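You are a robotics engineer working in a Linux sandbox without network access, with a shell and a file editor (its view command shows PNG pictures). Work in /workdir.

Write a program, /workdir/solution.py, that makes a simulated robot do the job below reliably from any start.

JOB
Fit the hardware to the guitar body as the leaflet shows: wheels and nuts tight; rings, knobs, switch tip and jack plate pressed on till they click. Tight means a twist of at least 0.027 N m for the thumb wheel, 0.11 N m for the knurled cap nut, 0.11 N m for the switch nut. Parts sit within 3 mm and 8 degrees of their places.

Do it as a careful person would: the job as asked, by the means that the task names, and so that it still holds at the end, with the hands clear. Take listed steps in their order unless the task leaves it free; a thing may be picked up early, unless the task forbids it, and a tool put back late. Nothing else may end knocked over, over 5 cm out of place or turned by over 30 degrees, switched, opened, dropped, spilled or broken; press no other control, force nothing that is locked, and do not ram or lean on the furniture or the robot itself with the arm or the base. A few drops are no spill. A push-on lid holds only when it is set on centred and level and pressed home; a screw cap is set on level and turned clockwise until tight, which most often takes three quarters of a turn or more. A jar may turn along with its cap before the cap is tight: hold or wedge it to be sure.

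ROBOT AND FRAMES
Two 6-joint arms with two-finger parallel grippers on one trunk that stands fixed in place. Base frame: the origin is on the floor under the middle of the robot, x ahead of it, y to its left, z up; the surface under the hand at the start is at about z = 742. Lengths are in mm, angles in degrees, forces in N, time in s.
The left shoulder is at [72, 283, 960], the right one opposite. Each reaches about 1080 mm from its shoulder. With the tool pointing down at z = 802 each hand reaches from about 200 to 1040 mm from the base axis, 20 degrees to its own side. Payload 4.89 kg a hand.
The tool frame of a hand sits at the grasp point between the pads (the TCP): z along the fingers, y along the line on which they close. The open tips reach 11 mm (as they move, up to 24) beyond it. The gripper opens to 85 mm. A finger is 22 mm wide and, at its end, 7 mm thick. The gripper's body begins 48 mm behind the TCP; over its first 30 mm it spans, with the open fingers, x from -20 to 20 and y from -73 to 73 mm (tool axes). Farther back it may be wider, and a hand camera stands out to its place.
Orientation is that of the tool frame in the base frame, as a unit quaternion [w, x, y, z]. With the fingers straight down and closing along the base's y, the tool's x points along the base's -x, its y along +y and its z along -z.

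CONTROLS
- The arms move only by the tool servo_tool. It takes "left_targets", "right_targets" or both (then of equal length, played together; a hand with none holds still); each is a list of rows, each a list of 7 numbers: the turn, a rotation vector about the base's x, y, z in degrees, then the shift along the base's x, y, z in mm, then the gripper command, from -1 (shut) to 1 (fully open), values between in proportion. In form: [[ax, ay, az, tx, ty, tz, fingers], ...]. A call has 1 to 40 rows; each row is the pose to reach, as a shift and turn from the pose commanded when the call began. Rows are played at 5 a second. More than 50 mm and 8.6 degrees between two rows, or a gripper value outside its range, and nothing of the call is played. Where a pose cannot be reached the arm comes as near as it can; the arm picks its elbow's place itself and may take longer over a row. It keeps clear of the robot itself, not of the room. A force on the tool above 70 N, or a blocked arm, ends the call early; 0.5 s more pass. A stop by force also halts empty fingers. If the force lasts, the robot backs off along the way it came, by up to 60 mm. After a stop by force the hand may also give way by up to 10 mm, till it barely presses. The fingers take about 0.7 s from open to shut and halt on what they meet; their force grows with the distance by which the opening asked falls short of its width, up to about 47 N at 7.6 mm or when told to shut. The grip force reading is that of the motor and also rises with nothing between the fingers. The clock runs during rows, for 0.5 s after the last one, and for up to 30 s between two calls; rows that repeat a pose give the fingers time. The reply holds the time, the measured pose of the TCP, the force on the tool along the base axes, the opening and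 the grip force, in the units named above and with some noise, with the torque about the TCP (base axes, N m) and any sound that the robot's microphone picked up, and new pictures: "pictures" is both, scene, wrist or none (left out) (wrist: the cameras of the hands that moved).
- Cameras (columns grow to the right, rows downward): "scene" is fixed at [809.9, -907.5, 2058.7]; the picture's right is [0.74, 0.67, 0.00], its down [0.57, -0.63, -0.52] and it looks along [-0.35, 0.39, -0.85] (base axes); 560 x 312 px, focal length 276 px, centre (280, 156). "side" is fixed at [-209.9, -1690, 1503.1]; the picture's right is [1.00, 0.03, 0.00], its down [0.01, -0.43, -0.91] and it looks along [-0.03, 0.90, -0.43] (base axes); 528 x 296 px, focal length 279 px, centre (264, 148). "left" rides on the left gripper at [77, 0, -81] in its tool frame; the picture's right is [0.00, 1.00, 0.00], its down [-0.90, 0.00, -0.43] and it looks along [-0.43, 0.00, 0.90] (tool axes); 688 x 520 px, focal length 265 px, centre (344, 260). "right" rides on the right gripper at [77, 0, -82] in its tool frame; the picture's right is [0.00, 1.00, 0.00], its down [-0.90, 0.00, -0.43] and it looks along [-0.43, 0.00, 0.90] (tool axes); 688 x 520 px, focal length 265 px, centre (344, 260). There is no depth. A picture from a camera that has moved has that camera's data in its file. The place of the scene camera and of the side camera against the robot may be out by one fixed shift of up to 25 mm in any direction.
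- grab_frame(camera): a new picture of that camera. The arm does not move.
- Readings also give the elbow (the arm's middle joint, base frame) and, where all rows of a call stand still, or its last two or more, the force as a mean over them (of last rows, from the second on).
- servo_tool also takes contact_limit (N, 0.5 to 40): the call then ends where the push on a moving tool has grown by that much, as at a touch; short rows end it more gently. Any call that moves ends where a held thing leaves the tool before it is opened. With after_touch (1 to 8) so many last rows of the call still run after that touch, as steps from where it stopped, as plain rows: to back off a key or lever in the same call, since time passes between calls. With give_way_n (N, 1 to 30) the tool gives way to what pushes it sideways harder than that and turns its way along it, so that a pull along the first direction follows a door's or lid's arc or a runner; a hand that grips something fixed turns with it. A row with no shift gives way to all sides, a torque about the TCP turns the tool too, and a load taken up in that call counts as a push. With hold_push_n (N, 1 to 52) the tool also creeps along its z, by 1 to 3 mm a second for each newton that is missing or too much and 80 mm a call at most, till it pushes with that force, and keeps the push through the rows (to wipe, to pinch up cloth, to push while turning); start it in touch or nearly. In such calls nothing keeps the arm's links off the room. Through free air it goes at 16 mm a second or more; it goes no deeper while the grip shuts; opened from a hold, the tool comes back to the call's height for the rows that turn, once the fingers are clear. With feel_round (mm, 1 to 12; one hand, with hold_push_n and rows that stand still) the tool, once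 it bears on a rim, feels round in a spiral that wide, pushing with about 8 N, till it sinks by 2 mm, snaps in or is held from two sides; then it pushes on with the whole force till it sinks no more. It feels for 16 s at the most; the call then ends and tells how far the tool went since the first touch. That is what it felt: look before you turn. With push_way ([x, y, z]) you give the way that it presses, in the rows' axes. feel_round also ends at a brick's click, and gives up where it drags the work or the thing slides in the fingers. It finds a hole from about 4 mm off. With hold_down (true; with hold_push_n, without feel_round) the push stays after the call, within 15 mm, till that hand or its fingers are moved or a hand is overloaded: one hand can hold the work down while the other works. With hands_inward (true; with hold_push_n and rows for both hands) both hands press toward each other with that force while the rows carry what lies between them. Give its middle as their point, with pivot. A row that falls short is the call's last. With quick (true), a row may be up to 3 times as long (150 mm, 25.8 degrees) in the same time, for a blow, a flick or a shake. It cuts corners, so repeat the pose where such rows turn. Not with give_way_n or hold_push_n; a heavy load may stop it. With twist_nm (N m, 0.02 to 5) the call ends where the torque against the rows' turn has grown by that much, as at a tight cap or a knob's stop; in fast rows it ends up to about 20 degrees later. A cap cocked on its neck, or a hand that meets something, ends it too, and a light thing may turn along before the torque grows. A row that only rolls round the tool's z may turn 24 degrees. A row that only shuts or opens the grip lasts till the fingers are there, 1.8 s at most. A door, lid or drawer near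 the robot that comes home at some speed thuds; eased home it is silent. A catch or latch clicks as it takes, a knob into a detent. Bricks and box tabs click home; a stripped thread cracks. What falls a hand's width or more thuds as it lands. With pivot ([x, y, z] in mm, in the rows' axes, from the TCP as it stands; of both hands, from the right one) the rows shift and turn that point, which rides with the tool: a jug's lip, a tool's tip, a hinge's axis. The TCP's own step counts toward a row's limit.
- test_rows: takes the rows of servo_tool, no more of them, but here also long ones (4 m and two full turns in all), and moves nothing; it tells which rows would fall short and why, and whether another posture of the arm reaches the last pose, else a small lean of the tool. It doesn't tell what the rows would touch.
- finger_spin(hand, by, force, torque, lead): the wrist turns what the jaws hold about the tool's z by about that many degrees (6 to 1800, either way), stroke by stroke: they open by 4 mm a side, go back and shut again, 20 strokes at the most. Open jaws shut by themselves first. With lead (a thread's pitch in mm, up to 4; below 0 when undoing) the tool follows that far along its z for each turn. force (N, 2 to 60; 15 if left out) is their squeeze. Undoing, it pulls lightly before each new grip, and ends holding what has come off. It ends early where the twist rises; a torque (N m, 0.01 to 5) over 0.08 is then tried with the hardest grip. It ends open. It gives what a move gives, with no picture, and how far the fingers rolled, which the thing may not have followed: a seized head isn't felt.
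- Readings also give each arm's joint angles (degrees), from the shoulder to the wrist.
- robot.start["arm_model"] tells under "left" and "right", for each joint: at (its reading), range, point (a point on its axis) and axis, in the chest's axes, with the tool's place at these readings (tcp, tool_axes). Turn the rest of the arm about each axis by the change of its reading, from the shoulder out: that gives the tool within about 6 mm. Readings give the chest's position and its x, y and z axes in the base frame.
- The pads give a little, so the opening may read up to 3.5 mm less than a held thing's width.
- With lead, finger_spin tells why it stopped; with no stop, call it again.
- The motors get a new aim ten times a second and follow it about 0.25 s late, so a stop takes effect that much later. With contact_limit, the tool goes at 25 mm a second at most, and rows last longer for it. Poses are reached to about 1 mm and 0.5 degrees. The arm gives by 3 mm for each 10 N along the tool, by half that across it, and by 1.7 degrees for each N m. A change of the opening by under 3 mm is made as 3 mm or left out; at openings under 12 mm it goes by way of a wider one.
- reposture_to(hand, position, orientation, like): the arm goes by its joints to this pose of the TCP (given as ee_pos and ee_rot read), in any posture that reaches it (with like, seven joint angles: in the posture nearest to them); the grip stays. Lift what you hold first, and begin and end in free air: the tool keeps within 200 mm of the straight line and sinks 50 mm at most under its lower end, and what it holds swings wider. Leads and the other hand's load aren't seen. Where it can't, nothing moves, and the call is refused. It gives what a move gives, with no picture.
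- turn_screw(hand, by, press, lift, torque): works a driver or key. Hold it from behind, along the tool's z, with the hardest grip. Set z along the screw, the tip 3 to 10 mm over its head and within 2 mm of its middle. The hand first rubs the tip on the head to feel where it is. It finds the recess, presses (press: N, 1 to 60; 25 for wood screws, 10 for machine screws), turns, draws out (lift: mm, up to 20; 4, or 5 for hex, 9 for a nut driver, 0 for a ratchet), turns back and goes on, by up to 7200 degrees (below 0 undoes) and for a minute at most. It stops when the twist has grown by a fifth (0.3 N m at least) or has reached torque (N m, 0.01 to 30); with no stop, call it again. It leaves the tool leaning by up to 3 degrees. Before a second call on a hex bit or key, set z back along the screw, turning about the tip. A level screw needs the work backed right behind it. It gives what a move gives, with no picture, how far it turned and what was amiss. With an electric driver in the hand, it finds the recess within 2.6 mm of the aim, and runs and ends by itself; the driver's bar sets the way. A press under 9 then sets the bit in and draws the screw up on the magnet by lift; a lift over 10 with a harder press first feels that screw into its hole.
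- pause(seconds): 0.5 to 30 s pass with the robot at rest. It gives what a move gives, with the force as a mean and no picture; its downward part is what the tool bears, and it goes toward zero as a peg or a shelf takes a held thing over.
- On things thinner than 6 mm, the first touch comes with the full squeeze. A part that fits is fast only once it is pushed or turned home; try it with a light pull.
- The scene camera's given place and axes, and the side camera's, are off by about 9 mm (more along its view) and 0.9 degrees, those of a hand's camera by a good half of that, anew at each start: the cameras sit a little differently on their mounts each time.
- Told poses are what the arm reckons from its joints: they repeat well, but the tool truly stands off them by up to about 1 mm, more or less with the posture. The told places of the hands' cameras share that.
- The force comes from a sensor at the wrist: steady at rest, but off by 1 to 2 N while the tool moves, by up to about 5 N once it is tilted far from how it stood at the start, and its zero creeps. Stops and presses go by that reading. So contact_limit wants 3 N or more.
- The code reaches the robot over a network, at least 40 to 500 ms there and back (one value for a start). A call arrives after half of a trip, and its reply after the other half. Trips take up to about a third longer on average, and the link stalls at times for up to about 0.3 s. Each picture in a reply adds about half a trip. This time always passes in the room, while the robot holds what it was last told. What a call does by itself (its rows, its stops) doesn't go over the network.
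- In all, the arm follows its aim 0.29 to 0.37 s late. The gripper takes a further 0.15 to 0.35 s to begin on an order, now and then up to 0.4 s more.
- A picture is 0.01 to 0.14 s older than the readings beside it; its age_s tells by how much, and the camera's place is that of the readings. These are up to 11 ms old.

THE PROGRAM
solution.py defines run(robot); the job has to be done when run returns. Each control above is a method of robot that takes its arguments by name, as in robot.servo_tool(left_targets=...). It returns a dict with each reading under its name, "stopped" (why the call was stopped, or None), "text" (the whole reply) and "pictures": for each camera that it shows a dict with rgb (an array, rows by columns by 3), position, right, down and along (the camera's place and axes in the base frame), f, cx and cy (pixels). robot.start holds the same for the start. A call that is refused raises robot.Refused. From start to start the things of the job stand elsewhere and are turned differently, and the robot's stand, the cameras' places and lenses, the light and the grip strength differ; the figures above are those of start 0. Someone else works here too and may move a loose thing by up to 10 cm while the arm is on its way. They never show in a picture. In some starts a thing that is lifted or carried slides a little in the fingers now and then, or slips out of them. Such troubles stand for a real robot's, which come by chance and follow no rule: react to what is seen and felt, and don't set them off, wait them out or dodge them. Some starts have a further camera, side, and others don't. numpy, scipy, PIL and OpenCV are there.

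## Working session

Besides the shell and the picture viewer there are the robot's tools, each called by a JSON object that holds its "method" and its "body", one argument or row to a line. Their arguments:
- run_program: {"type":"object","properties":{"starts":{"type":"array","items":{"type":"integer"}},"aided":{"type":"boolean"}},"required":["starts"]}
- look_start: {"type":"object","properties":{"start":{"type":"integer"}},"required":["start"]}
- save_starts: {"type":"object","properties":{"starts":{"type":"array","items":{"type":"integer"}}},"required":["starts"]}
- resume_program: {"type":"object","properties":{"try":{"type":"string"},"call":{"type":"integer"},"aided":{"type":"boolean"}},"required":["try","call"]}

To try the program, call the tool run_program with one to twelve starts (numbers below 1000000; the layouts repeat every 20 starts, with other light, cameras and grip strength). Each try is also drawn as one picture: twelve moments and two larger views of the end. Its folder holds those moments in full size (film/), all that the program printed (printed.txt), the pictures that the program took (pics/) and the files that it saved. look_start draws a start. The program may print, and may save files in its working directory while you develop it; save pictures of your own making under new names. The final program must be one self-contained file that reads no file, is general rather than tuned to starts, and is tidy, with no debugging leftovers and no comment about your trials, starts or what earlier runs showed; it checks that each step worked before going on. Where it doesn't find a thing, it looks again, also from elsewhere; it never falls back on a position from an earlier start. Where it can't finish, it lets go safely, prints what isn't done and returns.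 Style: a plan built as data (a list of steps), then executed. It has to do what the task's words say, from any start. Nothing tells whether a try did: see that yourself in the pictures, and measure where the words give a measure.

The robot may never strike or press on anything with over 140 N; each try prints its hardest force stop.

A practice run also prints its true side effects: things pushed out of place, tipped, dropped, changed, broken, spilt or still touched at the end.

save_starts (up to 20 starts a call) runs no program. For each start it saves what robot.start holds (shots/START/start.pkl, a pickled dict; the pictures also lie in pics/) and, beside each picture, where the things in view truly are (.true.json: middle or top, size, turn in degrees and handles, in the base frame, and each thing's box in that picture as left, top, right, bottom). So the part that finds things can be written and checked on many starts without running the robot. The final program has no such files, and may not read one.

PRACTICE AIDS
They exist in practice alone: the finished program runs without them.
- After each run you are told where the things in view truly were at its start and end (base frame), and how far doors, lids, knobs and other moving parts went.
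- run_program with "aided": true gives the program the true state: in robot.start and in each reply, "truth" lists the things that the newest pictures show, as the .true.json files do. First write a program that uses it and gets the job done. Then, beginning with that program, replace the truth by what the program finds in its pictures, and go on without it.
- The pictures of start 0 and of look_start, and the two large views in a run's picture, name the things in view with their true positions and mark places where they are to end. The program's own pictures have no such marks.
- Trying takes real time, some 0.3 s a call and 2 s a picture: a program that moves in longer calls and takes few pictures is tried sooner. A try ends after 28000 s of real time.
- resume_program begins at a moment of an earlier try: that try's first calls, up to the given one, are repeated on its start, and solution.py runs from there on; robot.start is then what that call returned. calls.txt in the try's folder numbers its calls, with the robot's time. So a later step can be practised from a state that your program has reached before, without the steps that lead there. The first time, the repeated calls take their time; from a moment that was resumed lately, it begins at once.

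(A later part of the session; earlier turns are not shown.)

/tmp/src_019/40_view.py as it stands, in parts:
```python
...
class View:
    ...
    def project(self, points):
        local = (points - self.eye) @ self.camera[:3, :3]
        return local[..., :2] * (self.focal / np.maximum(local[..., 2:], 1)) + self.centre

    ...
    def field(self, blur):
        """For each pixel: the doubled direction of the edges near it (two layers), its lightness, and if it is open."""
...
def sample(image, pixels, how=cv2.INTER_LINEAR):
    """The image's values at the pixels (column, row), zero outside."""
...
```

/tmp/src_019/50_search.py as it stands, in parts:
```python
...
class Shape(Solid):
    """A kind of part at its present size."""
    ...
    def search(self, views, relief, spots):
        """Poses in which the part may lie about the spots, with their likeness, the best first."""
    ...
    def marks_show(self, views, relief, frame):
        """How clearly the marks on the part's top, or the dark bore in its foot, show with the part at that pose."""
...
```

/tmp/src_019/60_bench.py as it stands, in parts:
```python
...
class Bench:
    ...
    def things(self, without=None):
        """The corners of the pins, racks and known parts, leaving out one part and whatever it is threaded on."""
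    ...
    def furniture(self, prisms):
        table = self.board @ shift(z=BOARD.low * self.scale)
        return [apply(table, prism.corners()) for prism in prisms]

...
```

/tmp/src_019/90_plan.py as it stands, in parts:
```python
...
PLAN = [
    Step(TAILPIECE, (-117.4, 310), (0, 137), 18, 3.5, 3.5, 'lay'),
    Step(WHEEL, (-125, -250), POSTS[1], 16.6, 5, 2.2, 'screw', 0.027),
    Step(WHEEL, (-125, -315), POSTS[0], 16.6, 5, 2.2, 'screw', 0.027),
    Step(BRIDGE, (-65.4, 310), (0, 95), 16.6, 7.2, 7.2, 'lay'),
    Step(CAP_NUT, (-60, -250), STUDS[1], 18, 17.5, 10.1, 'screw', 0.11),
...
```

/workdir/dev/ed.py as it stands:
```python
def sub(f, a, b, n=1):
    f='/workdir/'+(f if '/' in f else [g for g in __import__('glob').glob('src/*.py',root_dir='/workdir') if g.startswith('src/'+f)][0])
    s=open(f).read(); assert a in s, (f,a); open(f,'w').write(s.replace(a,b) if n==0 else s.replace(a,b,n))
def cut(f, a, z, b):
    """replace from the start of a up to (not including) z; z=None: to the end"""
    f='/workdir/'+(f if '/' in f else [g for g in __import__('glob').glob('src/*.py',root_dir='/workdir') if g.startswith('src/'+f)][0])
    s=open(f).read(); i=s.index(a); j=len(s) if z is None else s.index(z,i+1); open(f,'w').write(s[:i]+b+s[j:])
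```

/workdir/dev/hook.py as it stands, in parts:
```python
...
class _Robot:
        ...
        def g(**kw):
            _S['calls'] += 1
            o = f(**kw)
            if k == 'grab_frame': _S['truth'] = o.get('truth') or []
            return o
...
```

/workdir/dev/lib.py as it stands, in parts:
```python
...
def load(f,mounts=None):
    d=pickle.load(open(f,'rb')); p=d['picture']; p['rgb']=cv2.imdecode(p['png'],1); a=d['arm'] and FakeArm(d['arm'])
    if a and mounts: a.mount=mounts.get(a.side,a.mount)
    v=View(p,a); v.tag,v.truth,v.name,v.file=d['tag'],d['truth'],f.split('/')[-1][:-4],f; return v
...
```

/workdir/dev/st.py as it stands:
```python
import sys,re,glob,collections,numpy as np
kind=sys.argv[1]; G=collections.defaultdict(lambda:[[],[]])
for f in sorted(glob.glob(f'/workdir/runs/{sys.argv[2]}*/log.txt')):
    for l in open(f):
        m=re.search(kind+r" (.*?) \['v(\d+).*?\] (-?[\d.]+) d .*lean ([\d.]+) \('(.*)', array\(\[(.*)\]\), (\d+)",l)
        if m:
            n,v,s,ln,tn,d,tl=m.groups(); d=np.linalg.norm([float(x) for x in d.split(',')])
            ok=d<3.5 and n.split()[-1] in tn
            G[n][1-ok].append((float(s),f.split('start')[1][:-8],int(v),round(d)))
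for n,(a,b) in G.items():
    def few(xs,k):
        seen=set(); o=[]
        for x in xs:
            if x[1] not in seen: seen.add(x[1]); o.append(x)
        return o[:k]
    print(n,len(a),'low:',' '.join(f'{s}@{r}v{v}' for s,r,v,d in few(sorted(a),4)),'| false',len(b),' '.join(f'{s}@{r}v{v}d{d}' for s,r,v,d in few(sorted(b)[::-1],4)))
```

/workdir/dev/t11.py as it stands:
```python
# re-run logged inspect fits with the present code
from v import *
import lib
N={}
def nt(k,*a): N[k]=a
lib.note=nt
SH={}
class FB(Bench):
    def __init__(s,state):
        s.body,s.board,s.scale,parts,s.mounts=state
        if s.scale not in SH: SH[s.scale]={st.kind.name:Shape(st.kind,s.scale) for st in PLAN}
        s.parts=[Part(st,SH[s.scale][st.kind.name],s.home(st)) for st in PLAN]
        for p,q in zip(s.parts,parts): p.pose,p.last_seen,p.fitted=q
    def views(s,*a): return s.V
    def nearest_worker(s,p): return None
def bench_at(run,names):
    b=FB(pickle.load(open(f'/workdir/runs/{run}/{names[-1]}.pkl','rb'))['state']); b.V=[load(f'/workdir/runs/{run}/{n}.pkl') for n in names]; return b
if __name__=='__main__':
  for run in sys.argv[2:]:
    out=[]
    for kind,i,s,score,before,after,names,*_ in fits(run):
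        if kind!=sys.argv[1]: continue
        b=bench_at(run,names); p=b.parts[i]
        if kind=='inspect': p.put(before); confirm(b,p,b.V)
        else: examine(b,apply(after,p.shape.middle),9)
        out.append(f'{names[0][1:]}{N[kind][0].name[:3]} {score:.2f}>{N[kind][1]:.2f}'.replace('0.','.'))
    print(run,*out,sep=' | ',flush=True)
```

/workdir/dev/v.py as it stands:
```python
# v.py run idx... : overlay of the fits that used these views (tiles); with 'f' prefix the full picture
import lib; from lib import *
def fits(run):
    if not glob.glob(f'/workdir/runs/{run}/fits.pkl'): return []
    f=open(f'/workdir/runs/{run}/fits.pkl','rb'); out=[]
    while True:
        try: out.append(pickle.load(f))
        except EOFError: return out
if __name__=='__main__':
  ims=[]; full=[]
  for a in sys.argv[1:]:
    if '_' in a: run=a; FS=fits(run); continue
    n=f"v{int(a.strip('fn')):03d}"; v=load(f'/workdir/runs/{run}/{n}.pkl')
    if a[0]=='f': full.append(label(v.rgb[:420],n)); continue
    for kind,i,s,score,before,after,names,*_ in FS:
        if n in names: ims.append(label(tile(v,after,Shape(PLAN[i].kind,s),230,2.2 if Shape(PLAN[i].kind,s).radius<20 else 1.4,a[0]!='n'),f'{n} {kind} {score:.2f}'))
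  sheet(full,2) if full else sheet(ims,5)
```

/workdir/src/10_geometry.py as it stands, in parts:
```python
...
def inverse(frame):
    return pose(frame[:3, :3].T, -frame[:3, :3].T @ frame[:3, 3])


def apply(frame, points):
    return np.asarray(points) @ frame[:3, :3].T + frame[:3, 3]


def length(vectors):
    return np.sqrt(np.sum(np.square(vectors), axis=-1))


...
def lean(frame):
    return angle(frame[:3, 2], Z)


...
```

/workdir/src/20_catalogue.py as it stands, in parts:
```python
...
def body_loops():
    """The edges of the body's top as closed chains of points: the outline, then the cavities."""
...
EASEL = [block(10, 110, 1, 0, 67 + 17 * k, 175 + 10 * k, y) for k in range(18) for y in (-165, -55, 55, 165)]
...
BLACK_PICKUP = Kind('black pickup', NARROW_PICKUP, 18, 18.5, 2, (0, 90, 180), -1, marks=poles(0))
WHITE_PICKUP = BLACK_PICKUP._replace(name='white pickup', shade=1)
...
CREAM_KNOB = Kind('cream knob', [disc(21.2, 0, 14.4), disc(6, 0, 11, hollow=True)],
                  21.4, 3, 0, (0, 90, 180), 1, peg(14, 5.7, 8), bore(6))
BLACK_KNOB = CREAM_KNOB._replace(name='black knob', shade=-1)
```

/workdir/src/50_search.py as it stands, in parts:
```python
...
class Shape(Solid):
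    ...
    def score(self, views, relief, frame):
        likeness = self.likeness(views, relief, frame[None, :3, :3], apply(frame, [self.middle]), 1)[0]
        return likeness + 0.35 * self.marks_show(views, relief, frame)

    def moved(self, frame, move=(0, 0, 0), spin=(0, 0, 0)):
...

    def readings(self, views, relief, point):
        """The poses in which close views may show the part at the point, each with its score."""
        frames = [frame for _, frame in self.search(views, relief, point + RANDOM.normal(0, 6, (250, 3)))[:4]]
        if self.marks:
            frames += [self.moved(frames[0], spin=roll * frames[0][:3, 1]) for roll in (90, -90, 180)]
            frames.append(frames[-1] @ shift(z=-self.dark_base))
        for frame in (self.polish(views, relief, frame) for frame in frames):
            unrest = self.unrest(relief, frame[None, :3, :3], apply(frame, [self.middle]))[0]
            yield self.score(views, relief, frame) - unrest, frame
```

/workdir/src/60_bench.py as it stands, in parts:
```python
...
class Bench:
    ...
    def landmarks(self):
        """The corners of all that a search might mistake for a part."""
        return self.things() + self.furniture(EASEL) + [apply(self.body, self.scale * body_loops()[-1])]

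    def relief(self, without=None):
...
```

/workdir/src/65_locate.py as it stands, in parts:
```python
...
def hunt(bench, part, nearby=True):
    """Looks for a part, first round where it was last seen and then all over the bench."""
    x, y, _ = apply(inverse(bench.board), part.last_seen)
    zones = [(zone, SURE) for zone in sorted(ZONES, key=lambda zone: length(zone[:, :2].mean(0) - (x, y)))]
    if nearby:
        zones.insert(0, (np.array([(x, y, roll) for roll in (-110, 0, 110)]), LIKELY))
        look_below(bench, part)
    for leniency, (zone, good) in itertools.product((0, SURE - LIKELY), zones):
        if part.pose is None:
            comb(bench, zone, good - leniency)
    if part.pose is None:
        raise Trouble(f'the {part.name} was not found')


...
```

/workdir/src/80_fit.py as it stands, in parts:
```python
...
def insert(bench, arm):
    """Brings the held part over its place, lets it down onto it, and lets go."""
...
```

View /tmp/b.png

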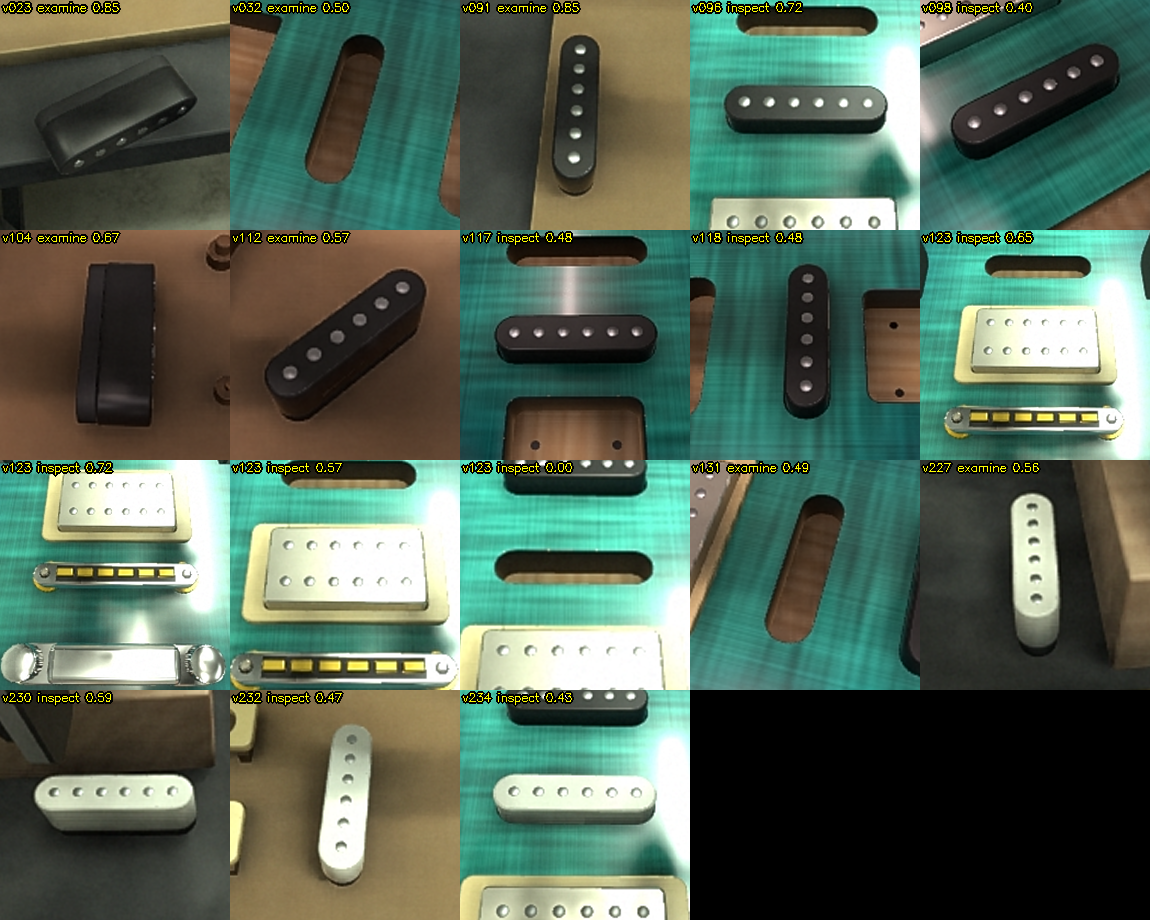

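View /tmp/a.png

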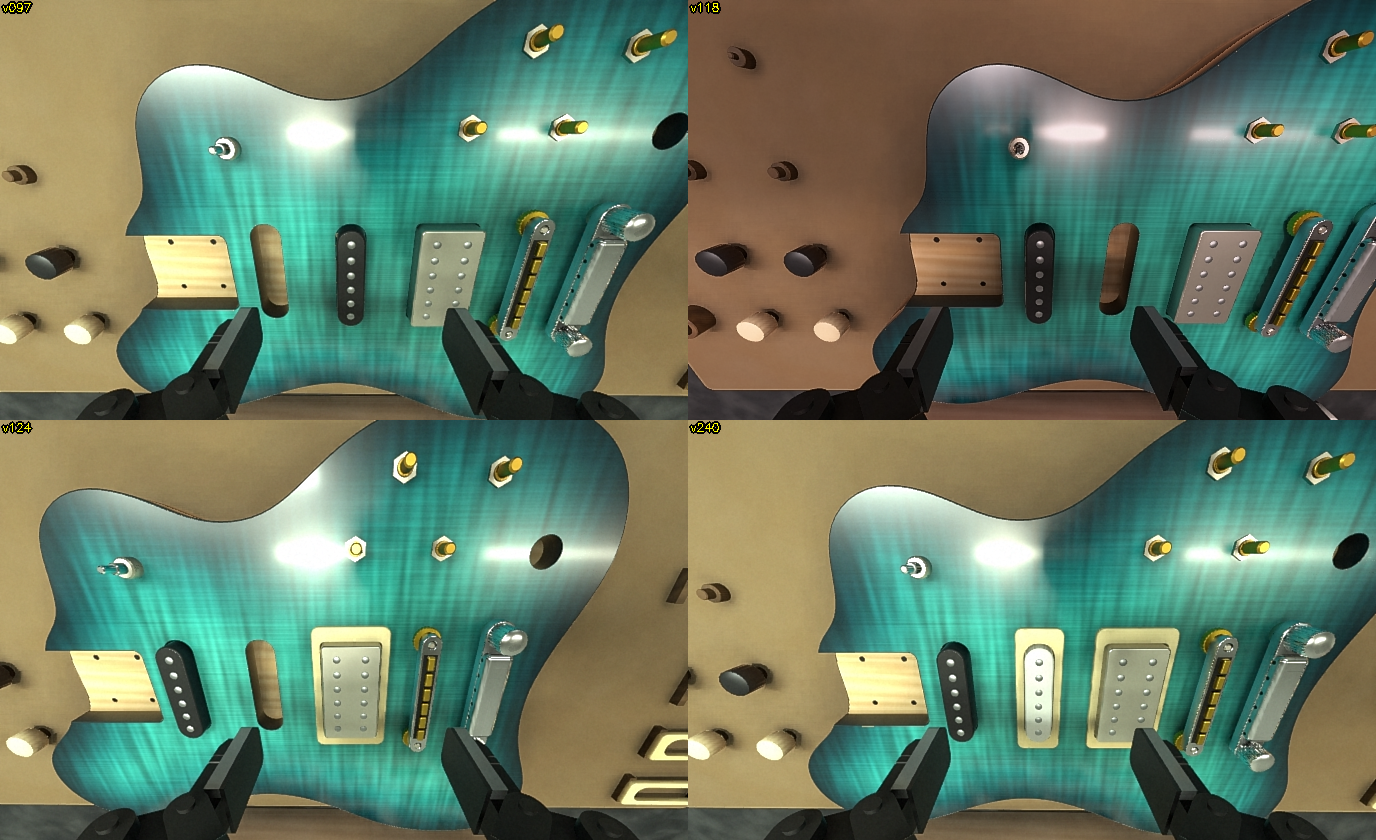

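```bash
cd /workdir/dev && cat lib.py | head -70; cat t15.py; cat mk.py; ls ../runs | sed 's/_start.*//' | uniq -c | tr '\n' ' '
```

```text
import glob,pickle,sys,time
sys.path.insert(0,'/workdir/dev')
def note(*a,**k): pass
for _f in sorted(glob.glob('/workdir/src/*.py')): exec(compile(open(_f).read(),_f,'exec'))
np.set_printoptions(precision=2,suppress=True,linewidth=160)
class FakeRobot:
    def __init__(s,start): s.start=start
def sheet(ims,cols,f='/tmp/a.png'):
    rows=[np.hstack(ims[i:i+cols]) for i in range(0,len(ims),cols)]; W=max(r.shape[1] for r in rows)
    cv2.imwrite(f,np.vstack([np.pad(r,((0,0),(0,W-r.shape[1]),(0,0))) for r in rows])[...,::-1])
class FakeArm:
    def __init__(s,d): s.__dict__.update(d)
def load(f,mounts=None):
    d=pickle.load(open(f,'rb')); p=d['picture']; p['rgb']=cv2.imdecode(p['png'],1); a=d['arm'] and FakeArm(d['arm'])
    if a and mounts: a.mount=mounts.get(a.side,a.mount)
    v=View(p,a); v.tag,v.truth,v.name,v.file=d['tag'],d['truth'],f.split('/')[-1][:-4],f; return v
def loadrun(run,tags=None,mounts=None):
    fs=sorted(glob.glob(f'/workdir/runs/{run}/v*.pkl'))
    return [load(f,mounts) for f in fs if tags is None or pickle.load(open(f,'rb'))['tag'].startswith(tags)]
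def label(im,t):
    im=np.ascontiguousarray(im); cv2.putText(im,str(t),(2,11),0,.38,(0,0,0),3); cv2.putText(im,str(t),(2,11),0,.38,(255,255,0)); return im
def calruns(tags,pat='01[12]_*'):
    for f in sorted(glob.glob(f'/workdir/runs/{pat}/cal.pkl')):
        body,s,m=pickle.load(open(f,'rb')); r=f.split('/')[-2]
        yield r,body,s,[v for v in loadrun(r,tags,m) if v.arm and v.arm.side in m]
def tile(v,F,S,size=200,pad=1.4,draw=True,gamma=1):
    P,T,o=S.edges(apply(inverse(F),v.eye))[:3]; uv=v.project(apply(F,P))
    c=(uv.min(0)+uv.max(0))/2; k=size/(np.ptp(uv,axis=0).max()*pad)
    M=-np.array([[k,0,size/2-k*c[0]],[0,k,size/2-k*c[1]]]); M[:,2]+=size
    im=(255*(cv2.warpAffine(v.rgb,M,(size,size),flags=cv2.INTER_CUBIC)/255.)**gamma).astype(np.uint8)
    for q in (uv@M[:,:2].T+M[:,2]) if draw else []: cv2.circle(im,(int(q[0]*16),int(q[1]*16)),6,(255,0,0),-1,cv2.LINE_AA,4)
    return im
# replay examine on the collected cases (args: half index, name filters); prints the wrong ones
from t11 import *
C=pickle.load(open('cases.pkl','rb')); k=int(sys.argv[1]); out=[]; t0=time.time(); n=0
C=[c for j,c in enumerate(C) if (any(a in PLAN[c[1]].kind.name for a in sys.argv[2:]) if sys.argv[2:] else c[3]['tilt'] or int(c[2][0][1:])>42 or j%4==0)]
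for run,i,names,t,score,after in C[k::2]:
    b=bench_at(run,names); p=b.parts[i]; n+=1
    examine(b,np.array(t['centre'])+RANDOM.normal(0,2,3),*[9]*(examine.__code__.co_argcount-2)); q,sc,F=N['examine'][:3]; e=length(t['centre']-apply(F,q.shape.middle))
    dl=min(abs(lean(F)-t['tilt']),abs(180-lean(F)-t['tilt']) if q.name.split()[-1] in('ring','washer','wheel') or q.name=='switch nut' else 999)
    if e>2.7 or dl>6 or sc<.42 or q.name!=p.name: out.append(f'{run[9:]}{names[0]} {p.name} {sc:.2f} e{e:.0f} l{lean(F):.0f}/{t["tilt"]}')
print(n,f'{time.time()-t0:.0f}s',*out,sep=' | ')
# collect distinct examine cases with truth -> cases.pkl
from v import *
KEY={'tailpiece':'tailpiece','thumb wheel':'thumb wheel','bridge':'guitar bridge','cap nut':'cap nut','silver pickup':'silver pickup','black pickup':'black pickup','white pickup':'white pickup','wide ring':'wide pickup ring','narrow ring':'narrow pickup ring','jack plate':'jack plate','switch washer':'washer','switch nut':'switch nut','switch tip':'switch tip','cream knob':'cream knob','black knob':'black knob'}
C=[]
for d in sorted(glob.glob('/workdir/runs/01[5-9]_*')+glob.glob('/workdir/runs/0[2-9]*')):
    run=d.split('/')[-1]; seen=[]
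    try: FS=fits(run)
    except Exception: continue
    for kind,i,s,score,before,after,names,*_ in FS:
        if kind!='examine' or i>19: continue
        nm=PLAN[i].kind.name; c=after[:3,3]
        T=[t for n in names for t in pickle.load(open(f'{d}/{n}.pkl','rb'))['truth'] if KEY[nm] in t['name'] and 'centre' in t and length(np.array(t['centre'])-c)<32]
        if not T or any(n==nm and length(np.array(T[0]['centre'])-p)<3 for n,p in seen) or sum(n==nm for n,p in seen)>2: continue
        seen.append((nm,np.array(T[0]['centre']))); C.append((run,i,names,T[0],score,after))
pickle.dump(C,open('cases.pkl','wb')); print(len(C))
import collections; print(collections.Counter((PLAN[c[1]].kind.name,c[3]['tilt']//30*30) for c in C))
      1 002       1 003       1 005       1 006       1 007       3 008       3 009       1 010       2 011      12 012       1 013       3 014      12 015      12 016       5 017      12 018       8 019      12 020 
```

```bash
cd /workdir/dev && cat t11.py; cat > t23.py <<'EOF'
# shade statistics of recorded fits
from v import *
k=int(sys.argv[1]); out=[]; SH={}
for d in sorted(glob.glob('/workdir/runs/01[5-8]_*')+glob.glob('/workdir/runs/02*'))[k::2]:
    run=d.split('/')[-1]
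    try: FS=fits(run)
    except Exception: continue
    for kind,i,s,score,before,after,names,*_ in FS:
        if kind=='hold' or i>19 or not PLAN[i].kind.shade or score<.25: continue
        K=PLAN[i].kind; key=(K.name,round(s,2))
        if key not in SH: SH[key]=Shape(K,round(s,2))
        S=SH[key]; ways,table,shades=S.aspects; ag=[]; gr=[]; ok=None
        for n in names:
            v=load(f'{d}/{n}.pkl'); mid=apply(after,S.middle); a=np.argmax(ways@(after[:3,:3].T@(v.eye-mid)))
            px=v.project(apply(after,S.core)); g=sample(cv2.cvtColor(v.rgb,cv2.COLOR_RGB2GRAY).astype(np.float32),px); fr=sample(v.free,px)
            ag.append(np.mean(shades[a]*np.clip((g-95)/35,-1,1)*fr)); gr.append(np.median(g[shades[a]==K.shade]) if (shades[a]==K.shade).any() else -1)
            if v.truth: ok=ok or any(K.name.split()[0].replace('switch','washer') in t['name'] and 'centre' in t and length(np.array(t['centre'])-mid)<4 for t in v.truth)
        out.append((run,names[0],K.name,kind,score,lean(after),ok,np.array(ag),np.array(gr)))
pickle.dump(out,open(f'/tmp/sh{k}.pkl','wb'))
EOF
export OMP_NUM_THREADS=1; (python3 t23.py 0 & python3 t23.py 1; wait) 2>&1 | tail -5; python3 - <<'EOF'
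import pickle,numpy as np
np.set_printoptions(precision=2,suppress=True)
O=sum([pickle.load(open(f'/tmp/sh{k}.pkl','rb')) for k in (0,1)],[])
for nm in sorted({o[2] for o in O}):
    R=[o for o in O if o[2]==nm and o[6] is not False and o[6]!=False and '703' not in o[0]]
    m=np.array([o[7].mean() for o in R]); g=np.concatenate([o[8] for o in R])
    print(nm,len(R),np.percentile(m,(0,1,5,50)),'grey',np.percentile(g,(0,1,5,50,95,99,100)).round())
    for o in sorted(R,key=lambda o:o[7].mean())[:3]: print('    ',o[0][9:],o[1],o[3],round(o[4],2),round(o[5]),o[6],o[7],o[8].round())
EOF
```

```text
# re-run logged inspect fits with the present code
from v import *
import lib
N={}
def nt(k,*a): N[k]=a
lib.note=nt
SH={}
class FB(Bench):
    def __init__(s,state):
        s.body,s.board,s.scale,parts,s.mounts=state
        if s.scale not in SH: SH[s.scale]={st.kind.name:Shape(st.kind,s.scale) for st in PLAN}
        s.parts=[Part(st,SH[s.scale][st.kind.name],s.home(st)) for st in PLAN]
        for p,q in zip(s.parts,parts): p.pose,p.last_seen,p.fitted=q
    def views(s,*a): return s.V
    def nearest_worker(s,p): return None
def bench_at(run,names):
    b=FB(pickle.load(open(f'/workdir/runs/{run}/{names[-1]}.pkl','rb'))['state']); b.V=[load(f'/workdir/runs/{run}/{n}.pkl') for n in names]; return b
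if __name__=='__main__':
  for run in sys.argv[2:]:
    out=[]
    for kind,i,s,score,before,after,names,*_ in fits(run):
        if kind!=sys.argv[1]: continue
        b=bench_at(run,names); p=b.parts[i]
        if kind=='inspect': p.put(before); confirm(b,p,b.V)
        else: examine(b,apply(after,p.shape.middle),9)
        out.append(f'{names[0][1:]}{N[kind][0].name[:3]} {score:.2f}>{N[kind][1]:.2f}'.replace('0.','.'))
    print(run,*out,sep=' | ',flush=True)
black knob 174 [0.48 0.71 0.81 0.99] grey [ 16.  18.  20.  32.  54.  83. 100.]
     205 v147 inspect 0.7 0 True [0.15 0.81] [88. 40.]
     317 v453 examine 0.82 0 True [0.91 1.   0.22] [ 61.  26. 100.]
     317 v456 inspect 0.71 0 True [0.43 1.  ] [87. 25.]
black pickup 301 [-0.07  0.12  0.37  0.69] grey [  7.  21.  28.  47.  89. 130. 154.]
     219 v025 examine 0.66 0 True [-0.35  0.69 -0.55] [119.  44. 150.]
     219 v108 inspect 0.59 0 True [ 0.78 -0.78] [ 40. 154.]
     719 v097 inspect 0.56 0 None [ 0.99 -0.74] [ 28. 140.]
cream knob 168 [-0.17 -0.08  0.27  0.74] grey [ 80.  91. 103. 145. 192. 219. 227.]
     314 v427 inspect 0.45 0 True [-0.24 -0.11] [93. 96.]
     314 v418 inspect 0.54 0 True [ 0.09 -0.31] [102.  91.]
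     314 v433 inspect 0.51 0 True [ 0.17 -0.32] [104.  91.]
narrow ring 188 [0.3  0.35 0.44 0.89] grey [ 95. 118. 127. 176. 233. 246. 249.]
     310 v458 inspect 0.52 0 True [0.13 0.46] [106. 119.]
     504 v122 inspect 0.4 0 True [0.47 0.14] [152. 110.]
     513 v118 inspect 0.56 0 True [0.36 0.36] [140. 121.]
switch washer 268 [-0.45 -0.2   0.11  0.95] grey [ 68.  83.  98. 159. 219. 240. 250.]
     707 v121 inspect 0.37 0 None [-0.19 -0.7 ] [83. 68.]
     504 v153 inspect 0.37 0 True [-0.1  -0.41] [94. 83.]
     711 v143 inspect 0.53 0 None [-0.06 -0.37] [94. 83.]
white pickup 253 [0.13 0.23 0.29 0.82] grey [ 46.  57.  99. 191. 248. 254. 255.]
     514 v143 inspect 0.52 0 True [-0.05  0.32] [ 86. 173.]
     309 v275 inspect 0.48 0 True [-0.21  0.57] [ 81. 193.]
     700 v100 inspect 0.48 0 None [-0.11  0.56] [ 80. 196.]
wide ring 156 [0.2  0.63 0.74 0.89] grey [108. 119. 139. 193. 239. 248. 250.]
     206 v102 inspect 0.48 0 True [0.15 0.25] [125. 116.]
     205 v089 inspect 0.51 0 True [0.89 0.37] [167. 108.]
     707 v089 inspect 0.6 0 None [0.78 0.48] [142. 114.]
```

```bash
cd /workdir && cp -r src /tmp/src_020 && cd dev && export OMP_NUM_THREADS=1 && (python3 t15.py 0 > /tmp/o0 & python3 t15.py 1 > /tmp/o1; wait); cat /tmp/o0 /tmp/o1; python3 st.py inspect 020 | cut -c1-200; python3 v.py 020_start707 n121 n122 020_start711 n143 020_start700 n100 n101 020_start719 n97 n98 020_start703 202 29 164
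```

```text
99 | 92s | 300v110 white pickup 0.43 e13 l0/0 | 301v160 cap nut 0.37 e2 l180/0 | 304v147 cap nut 0.58 e1 l180/0 | 313v112 cap nut 0.43 e1 l180/0 | 313v476 narrow ring 0.06 e22 l10/0 | 315v056 thumb wheel 0.57 e1 l16/0 | 315v132 cap nut 0.42 e1 l90/90
99 | 106s | 301v193 silver pickup 0.47 e6 l98/82 | 304v054 tailpiece 0.54 e3 l0/24 | 307v138 switch nut 0.58 e1 l0/7 | 309v183 cap nut 0.38 e4 l0/90 | 310v061 bridge 0.59 e3 l90/0 | 313v066 bridge 0.58 e3 l146/0 | 314v083 bridge 0.42 e4 l90/90 | 314v246 switch washer 0.07 e6 l31/0
```

View /tmp/a.png

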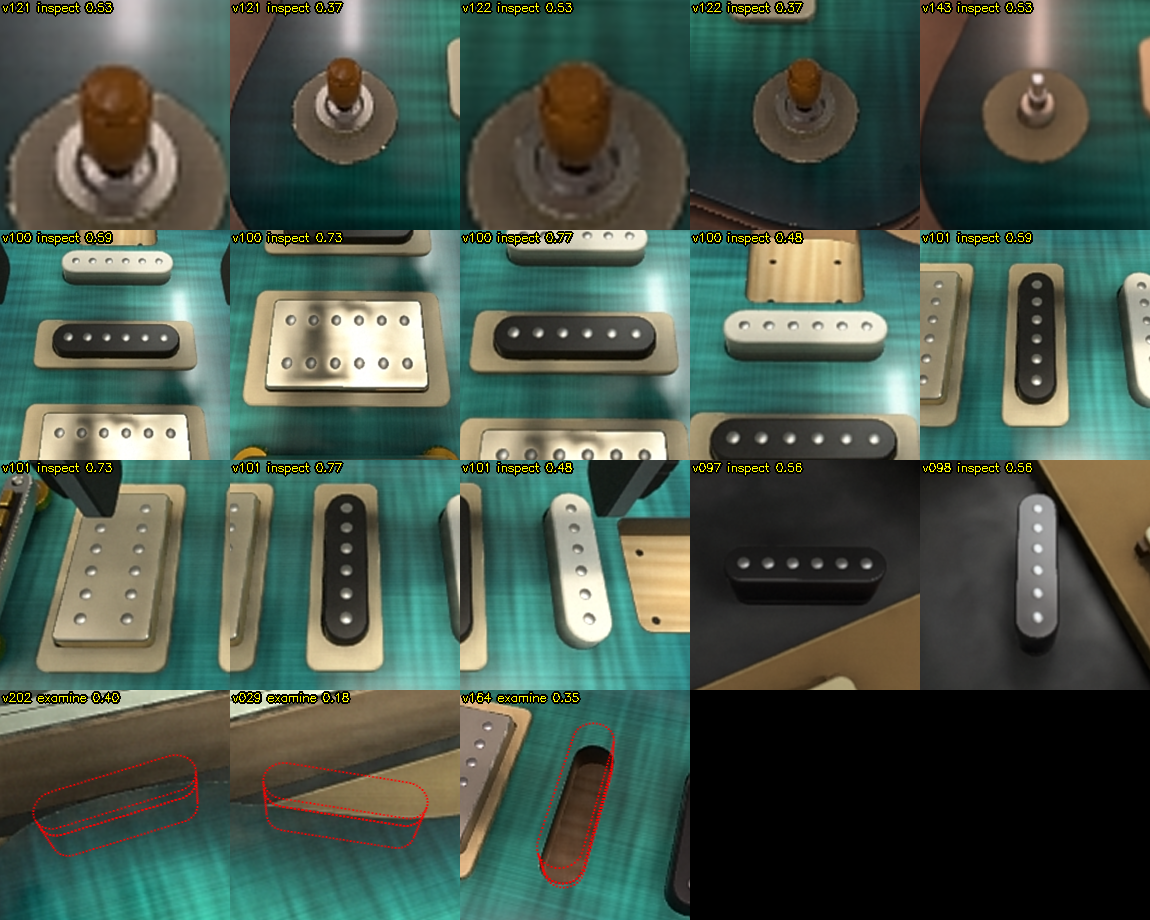

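```bash
cd /workdir && cat > /tmp/e.py <<'EOF'
import sys; sys.path.insert(0,'dev')
from ed import *
sub('60',"""        return self.things() + self.furniture(EASEL) + [apply(self.body, self.scale * body_loops()[-1])]
""","""        *loops, jack_hole = (apply(self.body, self.scale * loop) for loop in body_loops())
        edges = [loop[k:k + 5] for loop in loops for k in range(0, len(loop), 4)]
        return self.things() + self.furniture(EASEL) + edges + [jack_hole]
""")
sub('50',"""        return likeness + 0.35 * self.marks_show(views, relief, frame)
""","""        return likeness + 0.35 * self.marks_show(views, relief, frame) - 0.5 * self.twin_shows(views, frame)
""")
sub('50',"""    def readings(self, views, relief, point):
""",'''    def twin_shows(self, views, frame):
        """Whether what lies at that pose has the shade of the part's twin: black for white, or white for black."""
        ways, _, shades = self.aspects
        agreement = [shades[np.argmax(ways @ (apply(inverse(frame), view.eye) - self.middle))]
                     * sample(view.field(1), view.project(apply(frame, self.core)))[:, 2] for view in views]
        return self.kind in TWINS and np.sum(agreement) < -0.3 * np.size(agreement)

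    def readings(self, views, relief, point):
''')
sub('20',"""BLACK_KNOB = CREAM_KNOB._replace(name='black knob', shade=-1)
""","""BLACK_KNOB = CREAM_KNOB._replace(name='black knob', shade=-1)
TWINS = BLACK_PICKUP, WHITE_PICKUP, BLACK_KNOB, CREAM_KNOB
""")
sub('65',"x, y, _ = apply(inverse(bench.board), part.last_seen)","x, y, _ = apply(inverse(bench.board), part.last_seen) / bench.scale")
EOF
python3 /tmp/e.py; cd dev; sed -i 's/examine(b,apply(after,p.shape.middle),9)/examine(b,apply(after,p.shape.middle))/' t11.py; export OMP_NUM_THREADS=1; (python3 t15.py 0 > /tmp/o0 & python3 t15.py 1 > /tmp/o1; wait); cat /tmp/o0 /tmp/o1; python3 t11.py examine 020_start703 & python3 t11.py inspect 020_start703 | tr '|' '\n' | grep -E "bla|whi" | tr '\n' '|'; wait; cat st.py
```

```text
99 | 97s | 300v110 white pickup 0.39 e0 l0/0 | 301v160 cap nut 0.40 e1 l0/0 | 304v046 tailpiece 0.57 e3 l0/24 | 313v476 narrow ring 0.01 e26 l14/0 | 315v056 thumb wheel 0.58 e1 l21/0
99 | 111s | 301v193 silver pickup 0.37 e2 l90/82 | 304v054 tailpiece 0.55 e2 l0/24 | 307v138 switch nut 0.58 e1 l0/7 | 309v183 cap nut 0.39 e1 l0/90 | 310v061 bridge 0.59 e2 l90/0 | 314v083 bridge 0.47 e4 l90/90 | 314v246 switch washer -0.00 e1 l0/0
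 085bla .78>.78 | 093bla .75>.75 | 096bla .72>.72 | 098whi .40>.40 | 106whi .60>.10 | 114whi .58>.08 | 117whi .48>-.03 | 123bla .00>-.52 | 125bla .28>.28 | 125bla .14>.14 | 125bla .14>.14 | 133bla .47>.47 | 135bla .28>.28 | 135bla .14>.14 | 135bla .14>.14 | 143bla .36>.36 | 145bla .30>.30 | 145bla .14>.14 | 145bla .14>.14 | 156bla .44>.44 | 158bla .29>.29 | 158bla .14>.14 | 158bla .14>.14 | 166bla .51>.51 | 168bla .29>.29 | 168bla .13>.13 | 168bla .13>.13 | 229bla .59>.09 | 231bla .47>-.03 | 234bla .43>-.07 | 239bla .37>-.13 | 239whi .45>-.05 | 245bla .32>-.18 | 245whi .60>.11 | 280bla .70>.70 | 283bla .76>.76 | 285bla .73>.73 | 288bla .70>.70|020_start703 | 022bla .85>.86 | 025sil .71>.71 | 028whi .18>.02 | 031whi .50>.16 | 041jac .70>.69 | 090bla .85>.85 | 103whi .67>.41 | 111whi .57>.49 | 130bla .49>.20 | 140bla .43>.23 | 150bla .34>.19 | 153bla .49>.19 | 163bla .35>.18 | 173bla .20>.22 | 181bla .30>.22 | 184bla .27>.21 | 187bla .13>.11 | 190bla .24>.27 | 198bla .05>-.17 | 201bla .40>.35 | 204bla .20>.16 | 212bla .19>.28 | 215bla .23>.24 | 218bla .30>.30 | 226bla .56>.28
import sys,re,glob,collections,numpy as np
kind=sys.argv[1]; G=collections.defaultdict(lambda:[[],[]])
for f in sorted(glob.glob(f'/workdir/runs/{sys.argv[2]}*/log.txt')):
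    for l in open(f):
        m=re.search(kind+r" (.*?) \['v(\d+).*?\] (-?[\d.]+) d .*lean ([\d.]+) \('(.*)', array\(\[(.*)\]\), (\d+)",l)
        if m:
            n,v,s,ln,tn,d,tl=m.groups(); d=np.linalg.norm([float(x) for x in d.split(',')])
            ok=d<3.5 and n.split()[-1] in tn
            G[n][1-ok].append((float(s),f.split('start')[1][:-8],int(v),round(d)))
for n,(a,b) in G.items():
    def few(xs,k):
        seen=set(); o=[]
        for x in xs:
            if x[1] not in seen: seen.add(x[1]); o.append(x)
        return o[:k]
    print(n,len(a),'low:',' '.join(f'{s}@{r}v{v}' for s,r,v,d in few(sorted(a),4)),'| false',len(b),' '.join(f'{s}@{r}v{v}d{d}' for s,r,v,d in few(sorted(b)[::-1],4)))
```

```bash
cd /workdir && cat > /tmp/e.py <<'EOF'
import sys; sys.path.insert(0,'dev')
from ed import *
cut('50',"        ways, _, shades = self.aspects\n        agreement","    def readings(",'''        ways, _, shades = self.aspects
        lightness = []
        for view in views if self.kind in TWINS else []:
            is_own = shades[np.argmax(ways @ (apply(inverse(frame), view.eye) - self.middle))] == self.kind.shade
            lightness += list(sample(view.field(1), view.project(apply(frame, self.core[is_own])))[:, 2])
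        return self.kind.shade * sum(lightness) < -0.3 * len(lightness)

''')
EOF
python3 /tmp/e.py; grep -n -A12 "def twin_shows" src/50_search.py; cd dev; export OMP_NUM_THREADS=1; (python3 t15.py 0 pickup knob > /tmp/o0 & python3 t15.py 1 pickup knob > /tmp/o1; wait); cat /tmp/o0 /tmp/o1; python3 t11.py examine 020_start703 | cut -c1-200 & python3 t11.py inspect 020_start703 | tr '|' '\n' | grep -E "whi" | tr '\n' '|'; wait
cat > lo.py <<'EOF'
# lowest accepted inspect scores by kind, before a grasp and at the seat
import sys,re,glob,collections
G=collections.defaultdict(list)
for b in sys.argv[1:]:
  for f in sorted(glob.glob(f'/workdir/runs/{b}*/log.txt')):
    L=[l for l in open(f) if not l.startswith('  .')]
    for l,n in zip(L,L[1:]):
        m=re.search(r"inspect (.*?) \['v(\d+).*?\] (-?[\d.]+) d",l)
        if m and (' misfit ' in n or ' took ' in n) and not any(x in f for x in('703','506','514')): G[m[1],'seat' if 'misfit' in n else 'take'].append((float(m[3]),f.split('start')[1][:-8],m[2]))
for k in sorted(G): print(*k,len(G[k]),' '.join(f'{s}@{r}v{v}' for s,r,v in sorted(G[k])[:3]),'med',sorted(G[k])[len(G[k])//2][0])
EOF
echo; python3 lo.py 018 020
```

```text
149:    def twin_shows(self, views, frame):
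150-        """Whether what lies at that pose has the shade of the part's twin: black for white, or white for black."""
151-        ways, _, shades = self.aspects
152-        lightness = []
153-        for view in views if self.kind in TWINS else []:
154-            is_own = shades[np.argmax(ways @ (apply(inverse(frame), view.eye) - self.middle))] == self.kind.shade
155-            lightness += list(sample(view.field(1), view.project(apply(frame, self.core[is_own])))[:, 2])
156-        return self.kind.shade * sum(lightness) < -0.3 * len(lightness)
157-
158-    def readings(self, views, relief, point):
159-        """The poses in which close views may show the part at the point, each with its score."""
160-        frames = [frame for _, frame in self.search(views, relief, point + RANDOM.normal(0, 6, (250, 3)))[:4]]
161-        if self.marks:
65 | 101s | 300v110 white pickup 0.37 e10 l0/0
64 | 100s | 313v025 black pickup 0.72 e32 l90/0
 098whi .40>-.10 | 106whi .60>.10 | 114whi .58>.08 | 117whi .48>-.03 | 239whi .45>-.05 | 245whi .60>.11 |020_start703 | 022bla .85>.86 | 025sil .71>.71 | 028whi .18>.02 | 031whi .50>.16 | 041jac .70>.69 | 090bla .85>.85 | 103whi .67>.17 | 111whi .57>.09 | 130bla .49>.20 | 140bla .43>.23 | 150bla .34>.19 

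black knob seat 40 0.6@515v154 0.6@701v161 0.61@710v160 med 0.68
black knob take 40 0.58@710v157 0.58@719v165 0.59@515v150 med 0.69
black pickup seat 80 0.44@706v114 0.46@515v115 0.48@516v106 med 0.7
black pickup take 26 0.56@719v097 0.64@504v080 0.65@706v080 med 0.78
bridge seat 40 0.59@516v094 0.64@515v104 0.64@706v102 med 0.71
bridge take 21 0.65@516v058 0.66@518v058 0.66@709v058 med 0.71
cap nut seat 40 0.38@701v073 0.39@711v092 0.42@719v090 med 0.52
cap nut take 42 0.39@701v063 0.43@701v069 0.43@719v080 med 0.51
cream knob seat 40 0.65@508v146 0.65@701v155 0.65@719v158 med 0.75
cream knob take 41 0.57@701v151 0.57@717v166 0.58@518v135 med 0.69
jack plate seat 20 0.54@710v127 0.55@714v151 0.56@717v135 med 0.6
jack plate take 20 0.49@512v111 0.59@719v133 0.61@701v124 med 0.66
narrow ring seat 40 0.53@707v094 0.54@705v105 0.55@504v125 med 0.63
narrow ring take 42 0.4@504v122 0.63@701v117 0.7@516v096 med 0.78
silver pickup seat 60 0.4@508v094 0.46@515v104 0.47@516v078 med 0.57
silver pickup take 25 0.48@508v075 0.57@513v078 0.58@516v075 med 0.66
switch nut seat 20 0.49@515v132 0.49@719v148 0.5@701v139 med 0.55
switch nut take 22 0.58@709v128 0.61@701v135 0.63@705v123 med 0.66
switch tip seat 20 0.41@515v137 0.46@709v137 0.48@512v131 med 0.51
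switch tip take 20 0.51@709v134 0.51@714v164 0.52@719v150 med 0.58
switch washer seat 40 0.37@504v153 0.37@707v121 0.42@701v144 med 0.59
switch washer take 20 0.81@510v132 0.84@700v113 0.85@504v139 med 0.87
tailpiece seat 20 0.56@515v044 0.56@516v044 0.59@719v061 med 0.66
tailpiece take 23 0.38@711v052 0.53@516v041 0.58@515v041 med 0.66
thumb wheel seat 40 0.48@701v056 0.5@510v050 0.5@516v050 med 0.53
thumb wheel take 40 0.54@515v052 0.55@719v069 0.57@515v046 med 0.64
white pickup seat 60 0.43@515v109 0.43@516v100 0.44@709v100 med 0.66
white pickup take 29 0.62@510v095 0.69@706v093 0.7@710v085 med 0.87
wide ring seat 20 0.59@513v113 0.6@502v108 0.6@512v098 med 0.62
wide ring take 21 0.57@711v117 0.71@516v090 0.72@707v085 med 0.76
```

```bash
cd /workdir/dev && cat > t24.py <<'EOF'
from v import *
k=int(sys.argv[1]); out=[]; SH={}
for d in sorted(glob.glob('/workdir/runs/01[5-8]_*')+glob.glob('/workdir/runs/02*'))[k::2]:
    run=d.split('/')[-1]
    try: FS=fits(run)
    except Exception: continue
    for kind,i,s,score,before,after,names,*_ in FS:
        if kind=='hold' or i>19 or PLAN[i].kind not in TWINS or score<.35 or '703' in run: continue
        K=PLAN[i].kind; key=(K.name,round(s,2))
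        if key not in SH: SH[key]=Shape(K,round(s,2))
        S=SH[key]; ways,_,shades=S.aspects; L=[]
        for n in names:
            v=load(f'{d}/{n}.pkl'); own=shades[np.argmax(ways@(apply(inverse(after),v.eye)-S.middle))]==K.shade
            px=v.project(apply(after,S.core[own])); g=sample(cv2.cvtColor(v.rgb,cv2.COLOR_RGB2GRAY).astype(np.float32),px)
            L+=list(np.clip((g-95)/35,-1,1)*sample(v.free,px))
        out.append((round(float(K.shade*np.mean(L)),2) if L else 1,run[9:],names[0],K.name,round(float(score),2),round(lean(after)),len(L)))
print(len(out),*sorted(out)[:7],sep='\n')
EOF
export OMP_NUM_THREADS=1; (python3 t24.py 0 > /tmp/o0 & python3 t24.py 1 >/tmp/o1; wait); cat /tmp/o0 /tmp/o1; ls ../runs | grep -E "313|300"; python3 v.py $(ls ../runs | grep 313 | head -1) 25 26 27 $(ls ../runs | grep 300 | head -1) 110 111 112
```

```text
450
(-0.52, '300', 'v113', 'white pickup', 0.45, 180, 13)
(-0.09, '300', 'v132', 'white pickup', 0.37, 0, 46)
(-0.05, '300', 'v145', 'white pickup', 0.39, 0, 70)
(-0.02, '300', 'v129', 'white pickup', 0.46, 0, 70)
(-0.01, '300', 'v121', 'white pickup', 0.42, 0, 72)
(0.01, '300', 'v110', 'white pickup', 0.4, 0, 72)
(0.01, '300', 'v148', 'white pickup', 0.43, 0, 72)
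460
(-0.19, '314', 'v427', 'cream knob', 0.45, 0, 48)
(-0.1, '314', 'v433', 'cream knob', 0.51, 0, 48)
(-0.07, '314', 'v418', 'cream knob', 0.54, 0, 48)
(0.02, '314', 'v436', 'cream knob', 0.55, 0, 48)
(0.05, '301', 'v234', 'cream knob', 0.59, 0, 72)
(0.06, '219', 'v108', 'black pickup', 0.59, 0, 48)
(0.06, '314', 'v415', 'cream knob', 0.56, 0, 48)
016_start300
016_start313
```

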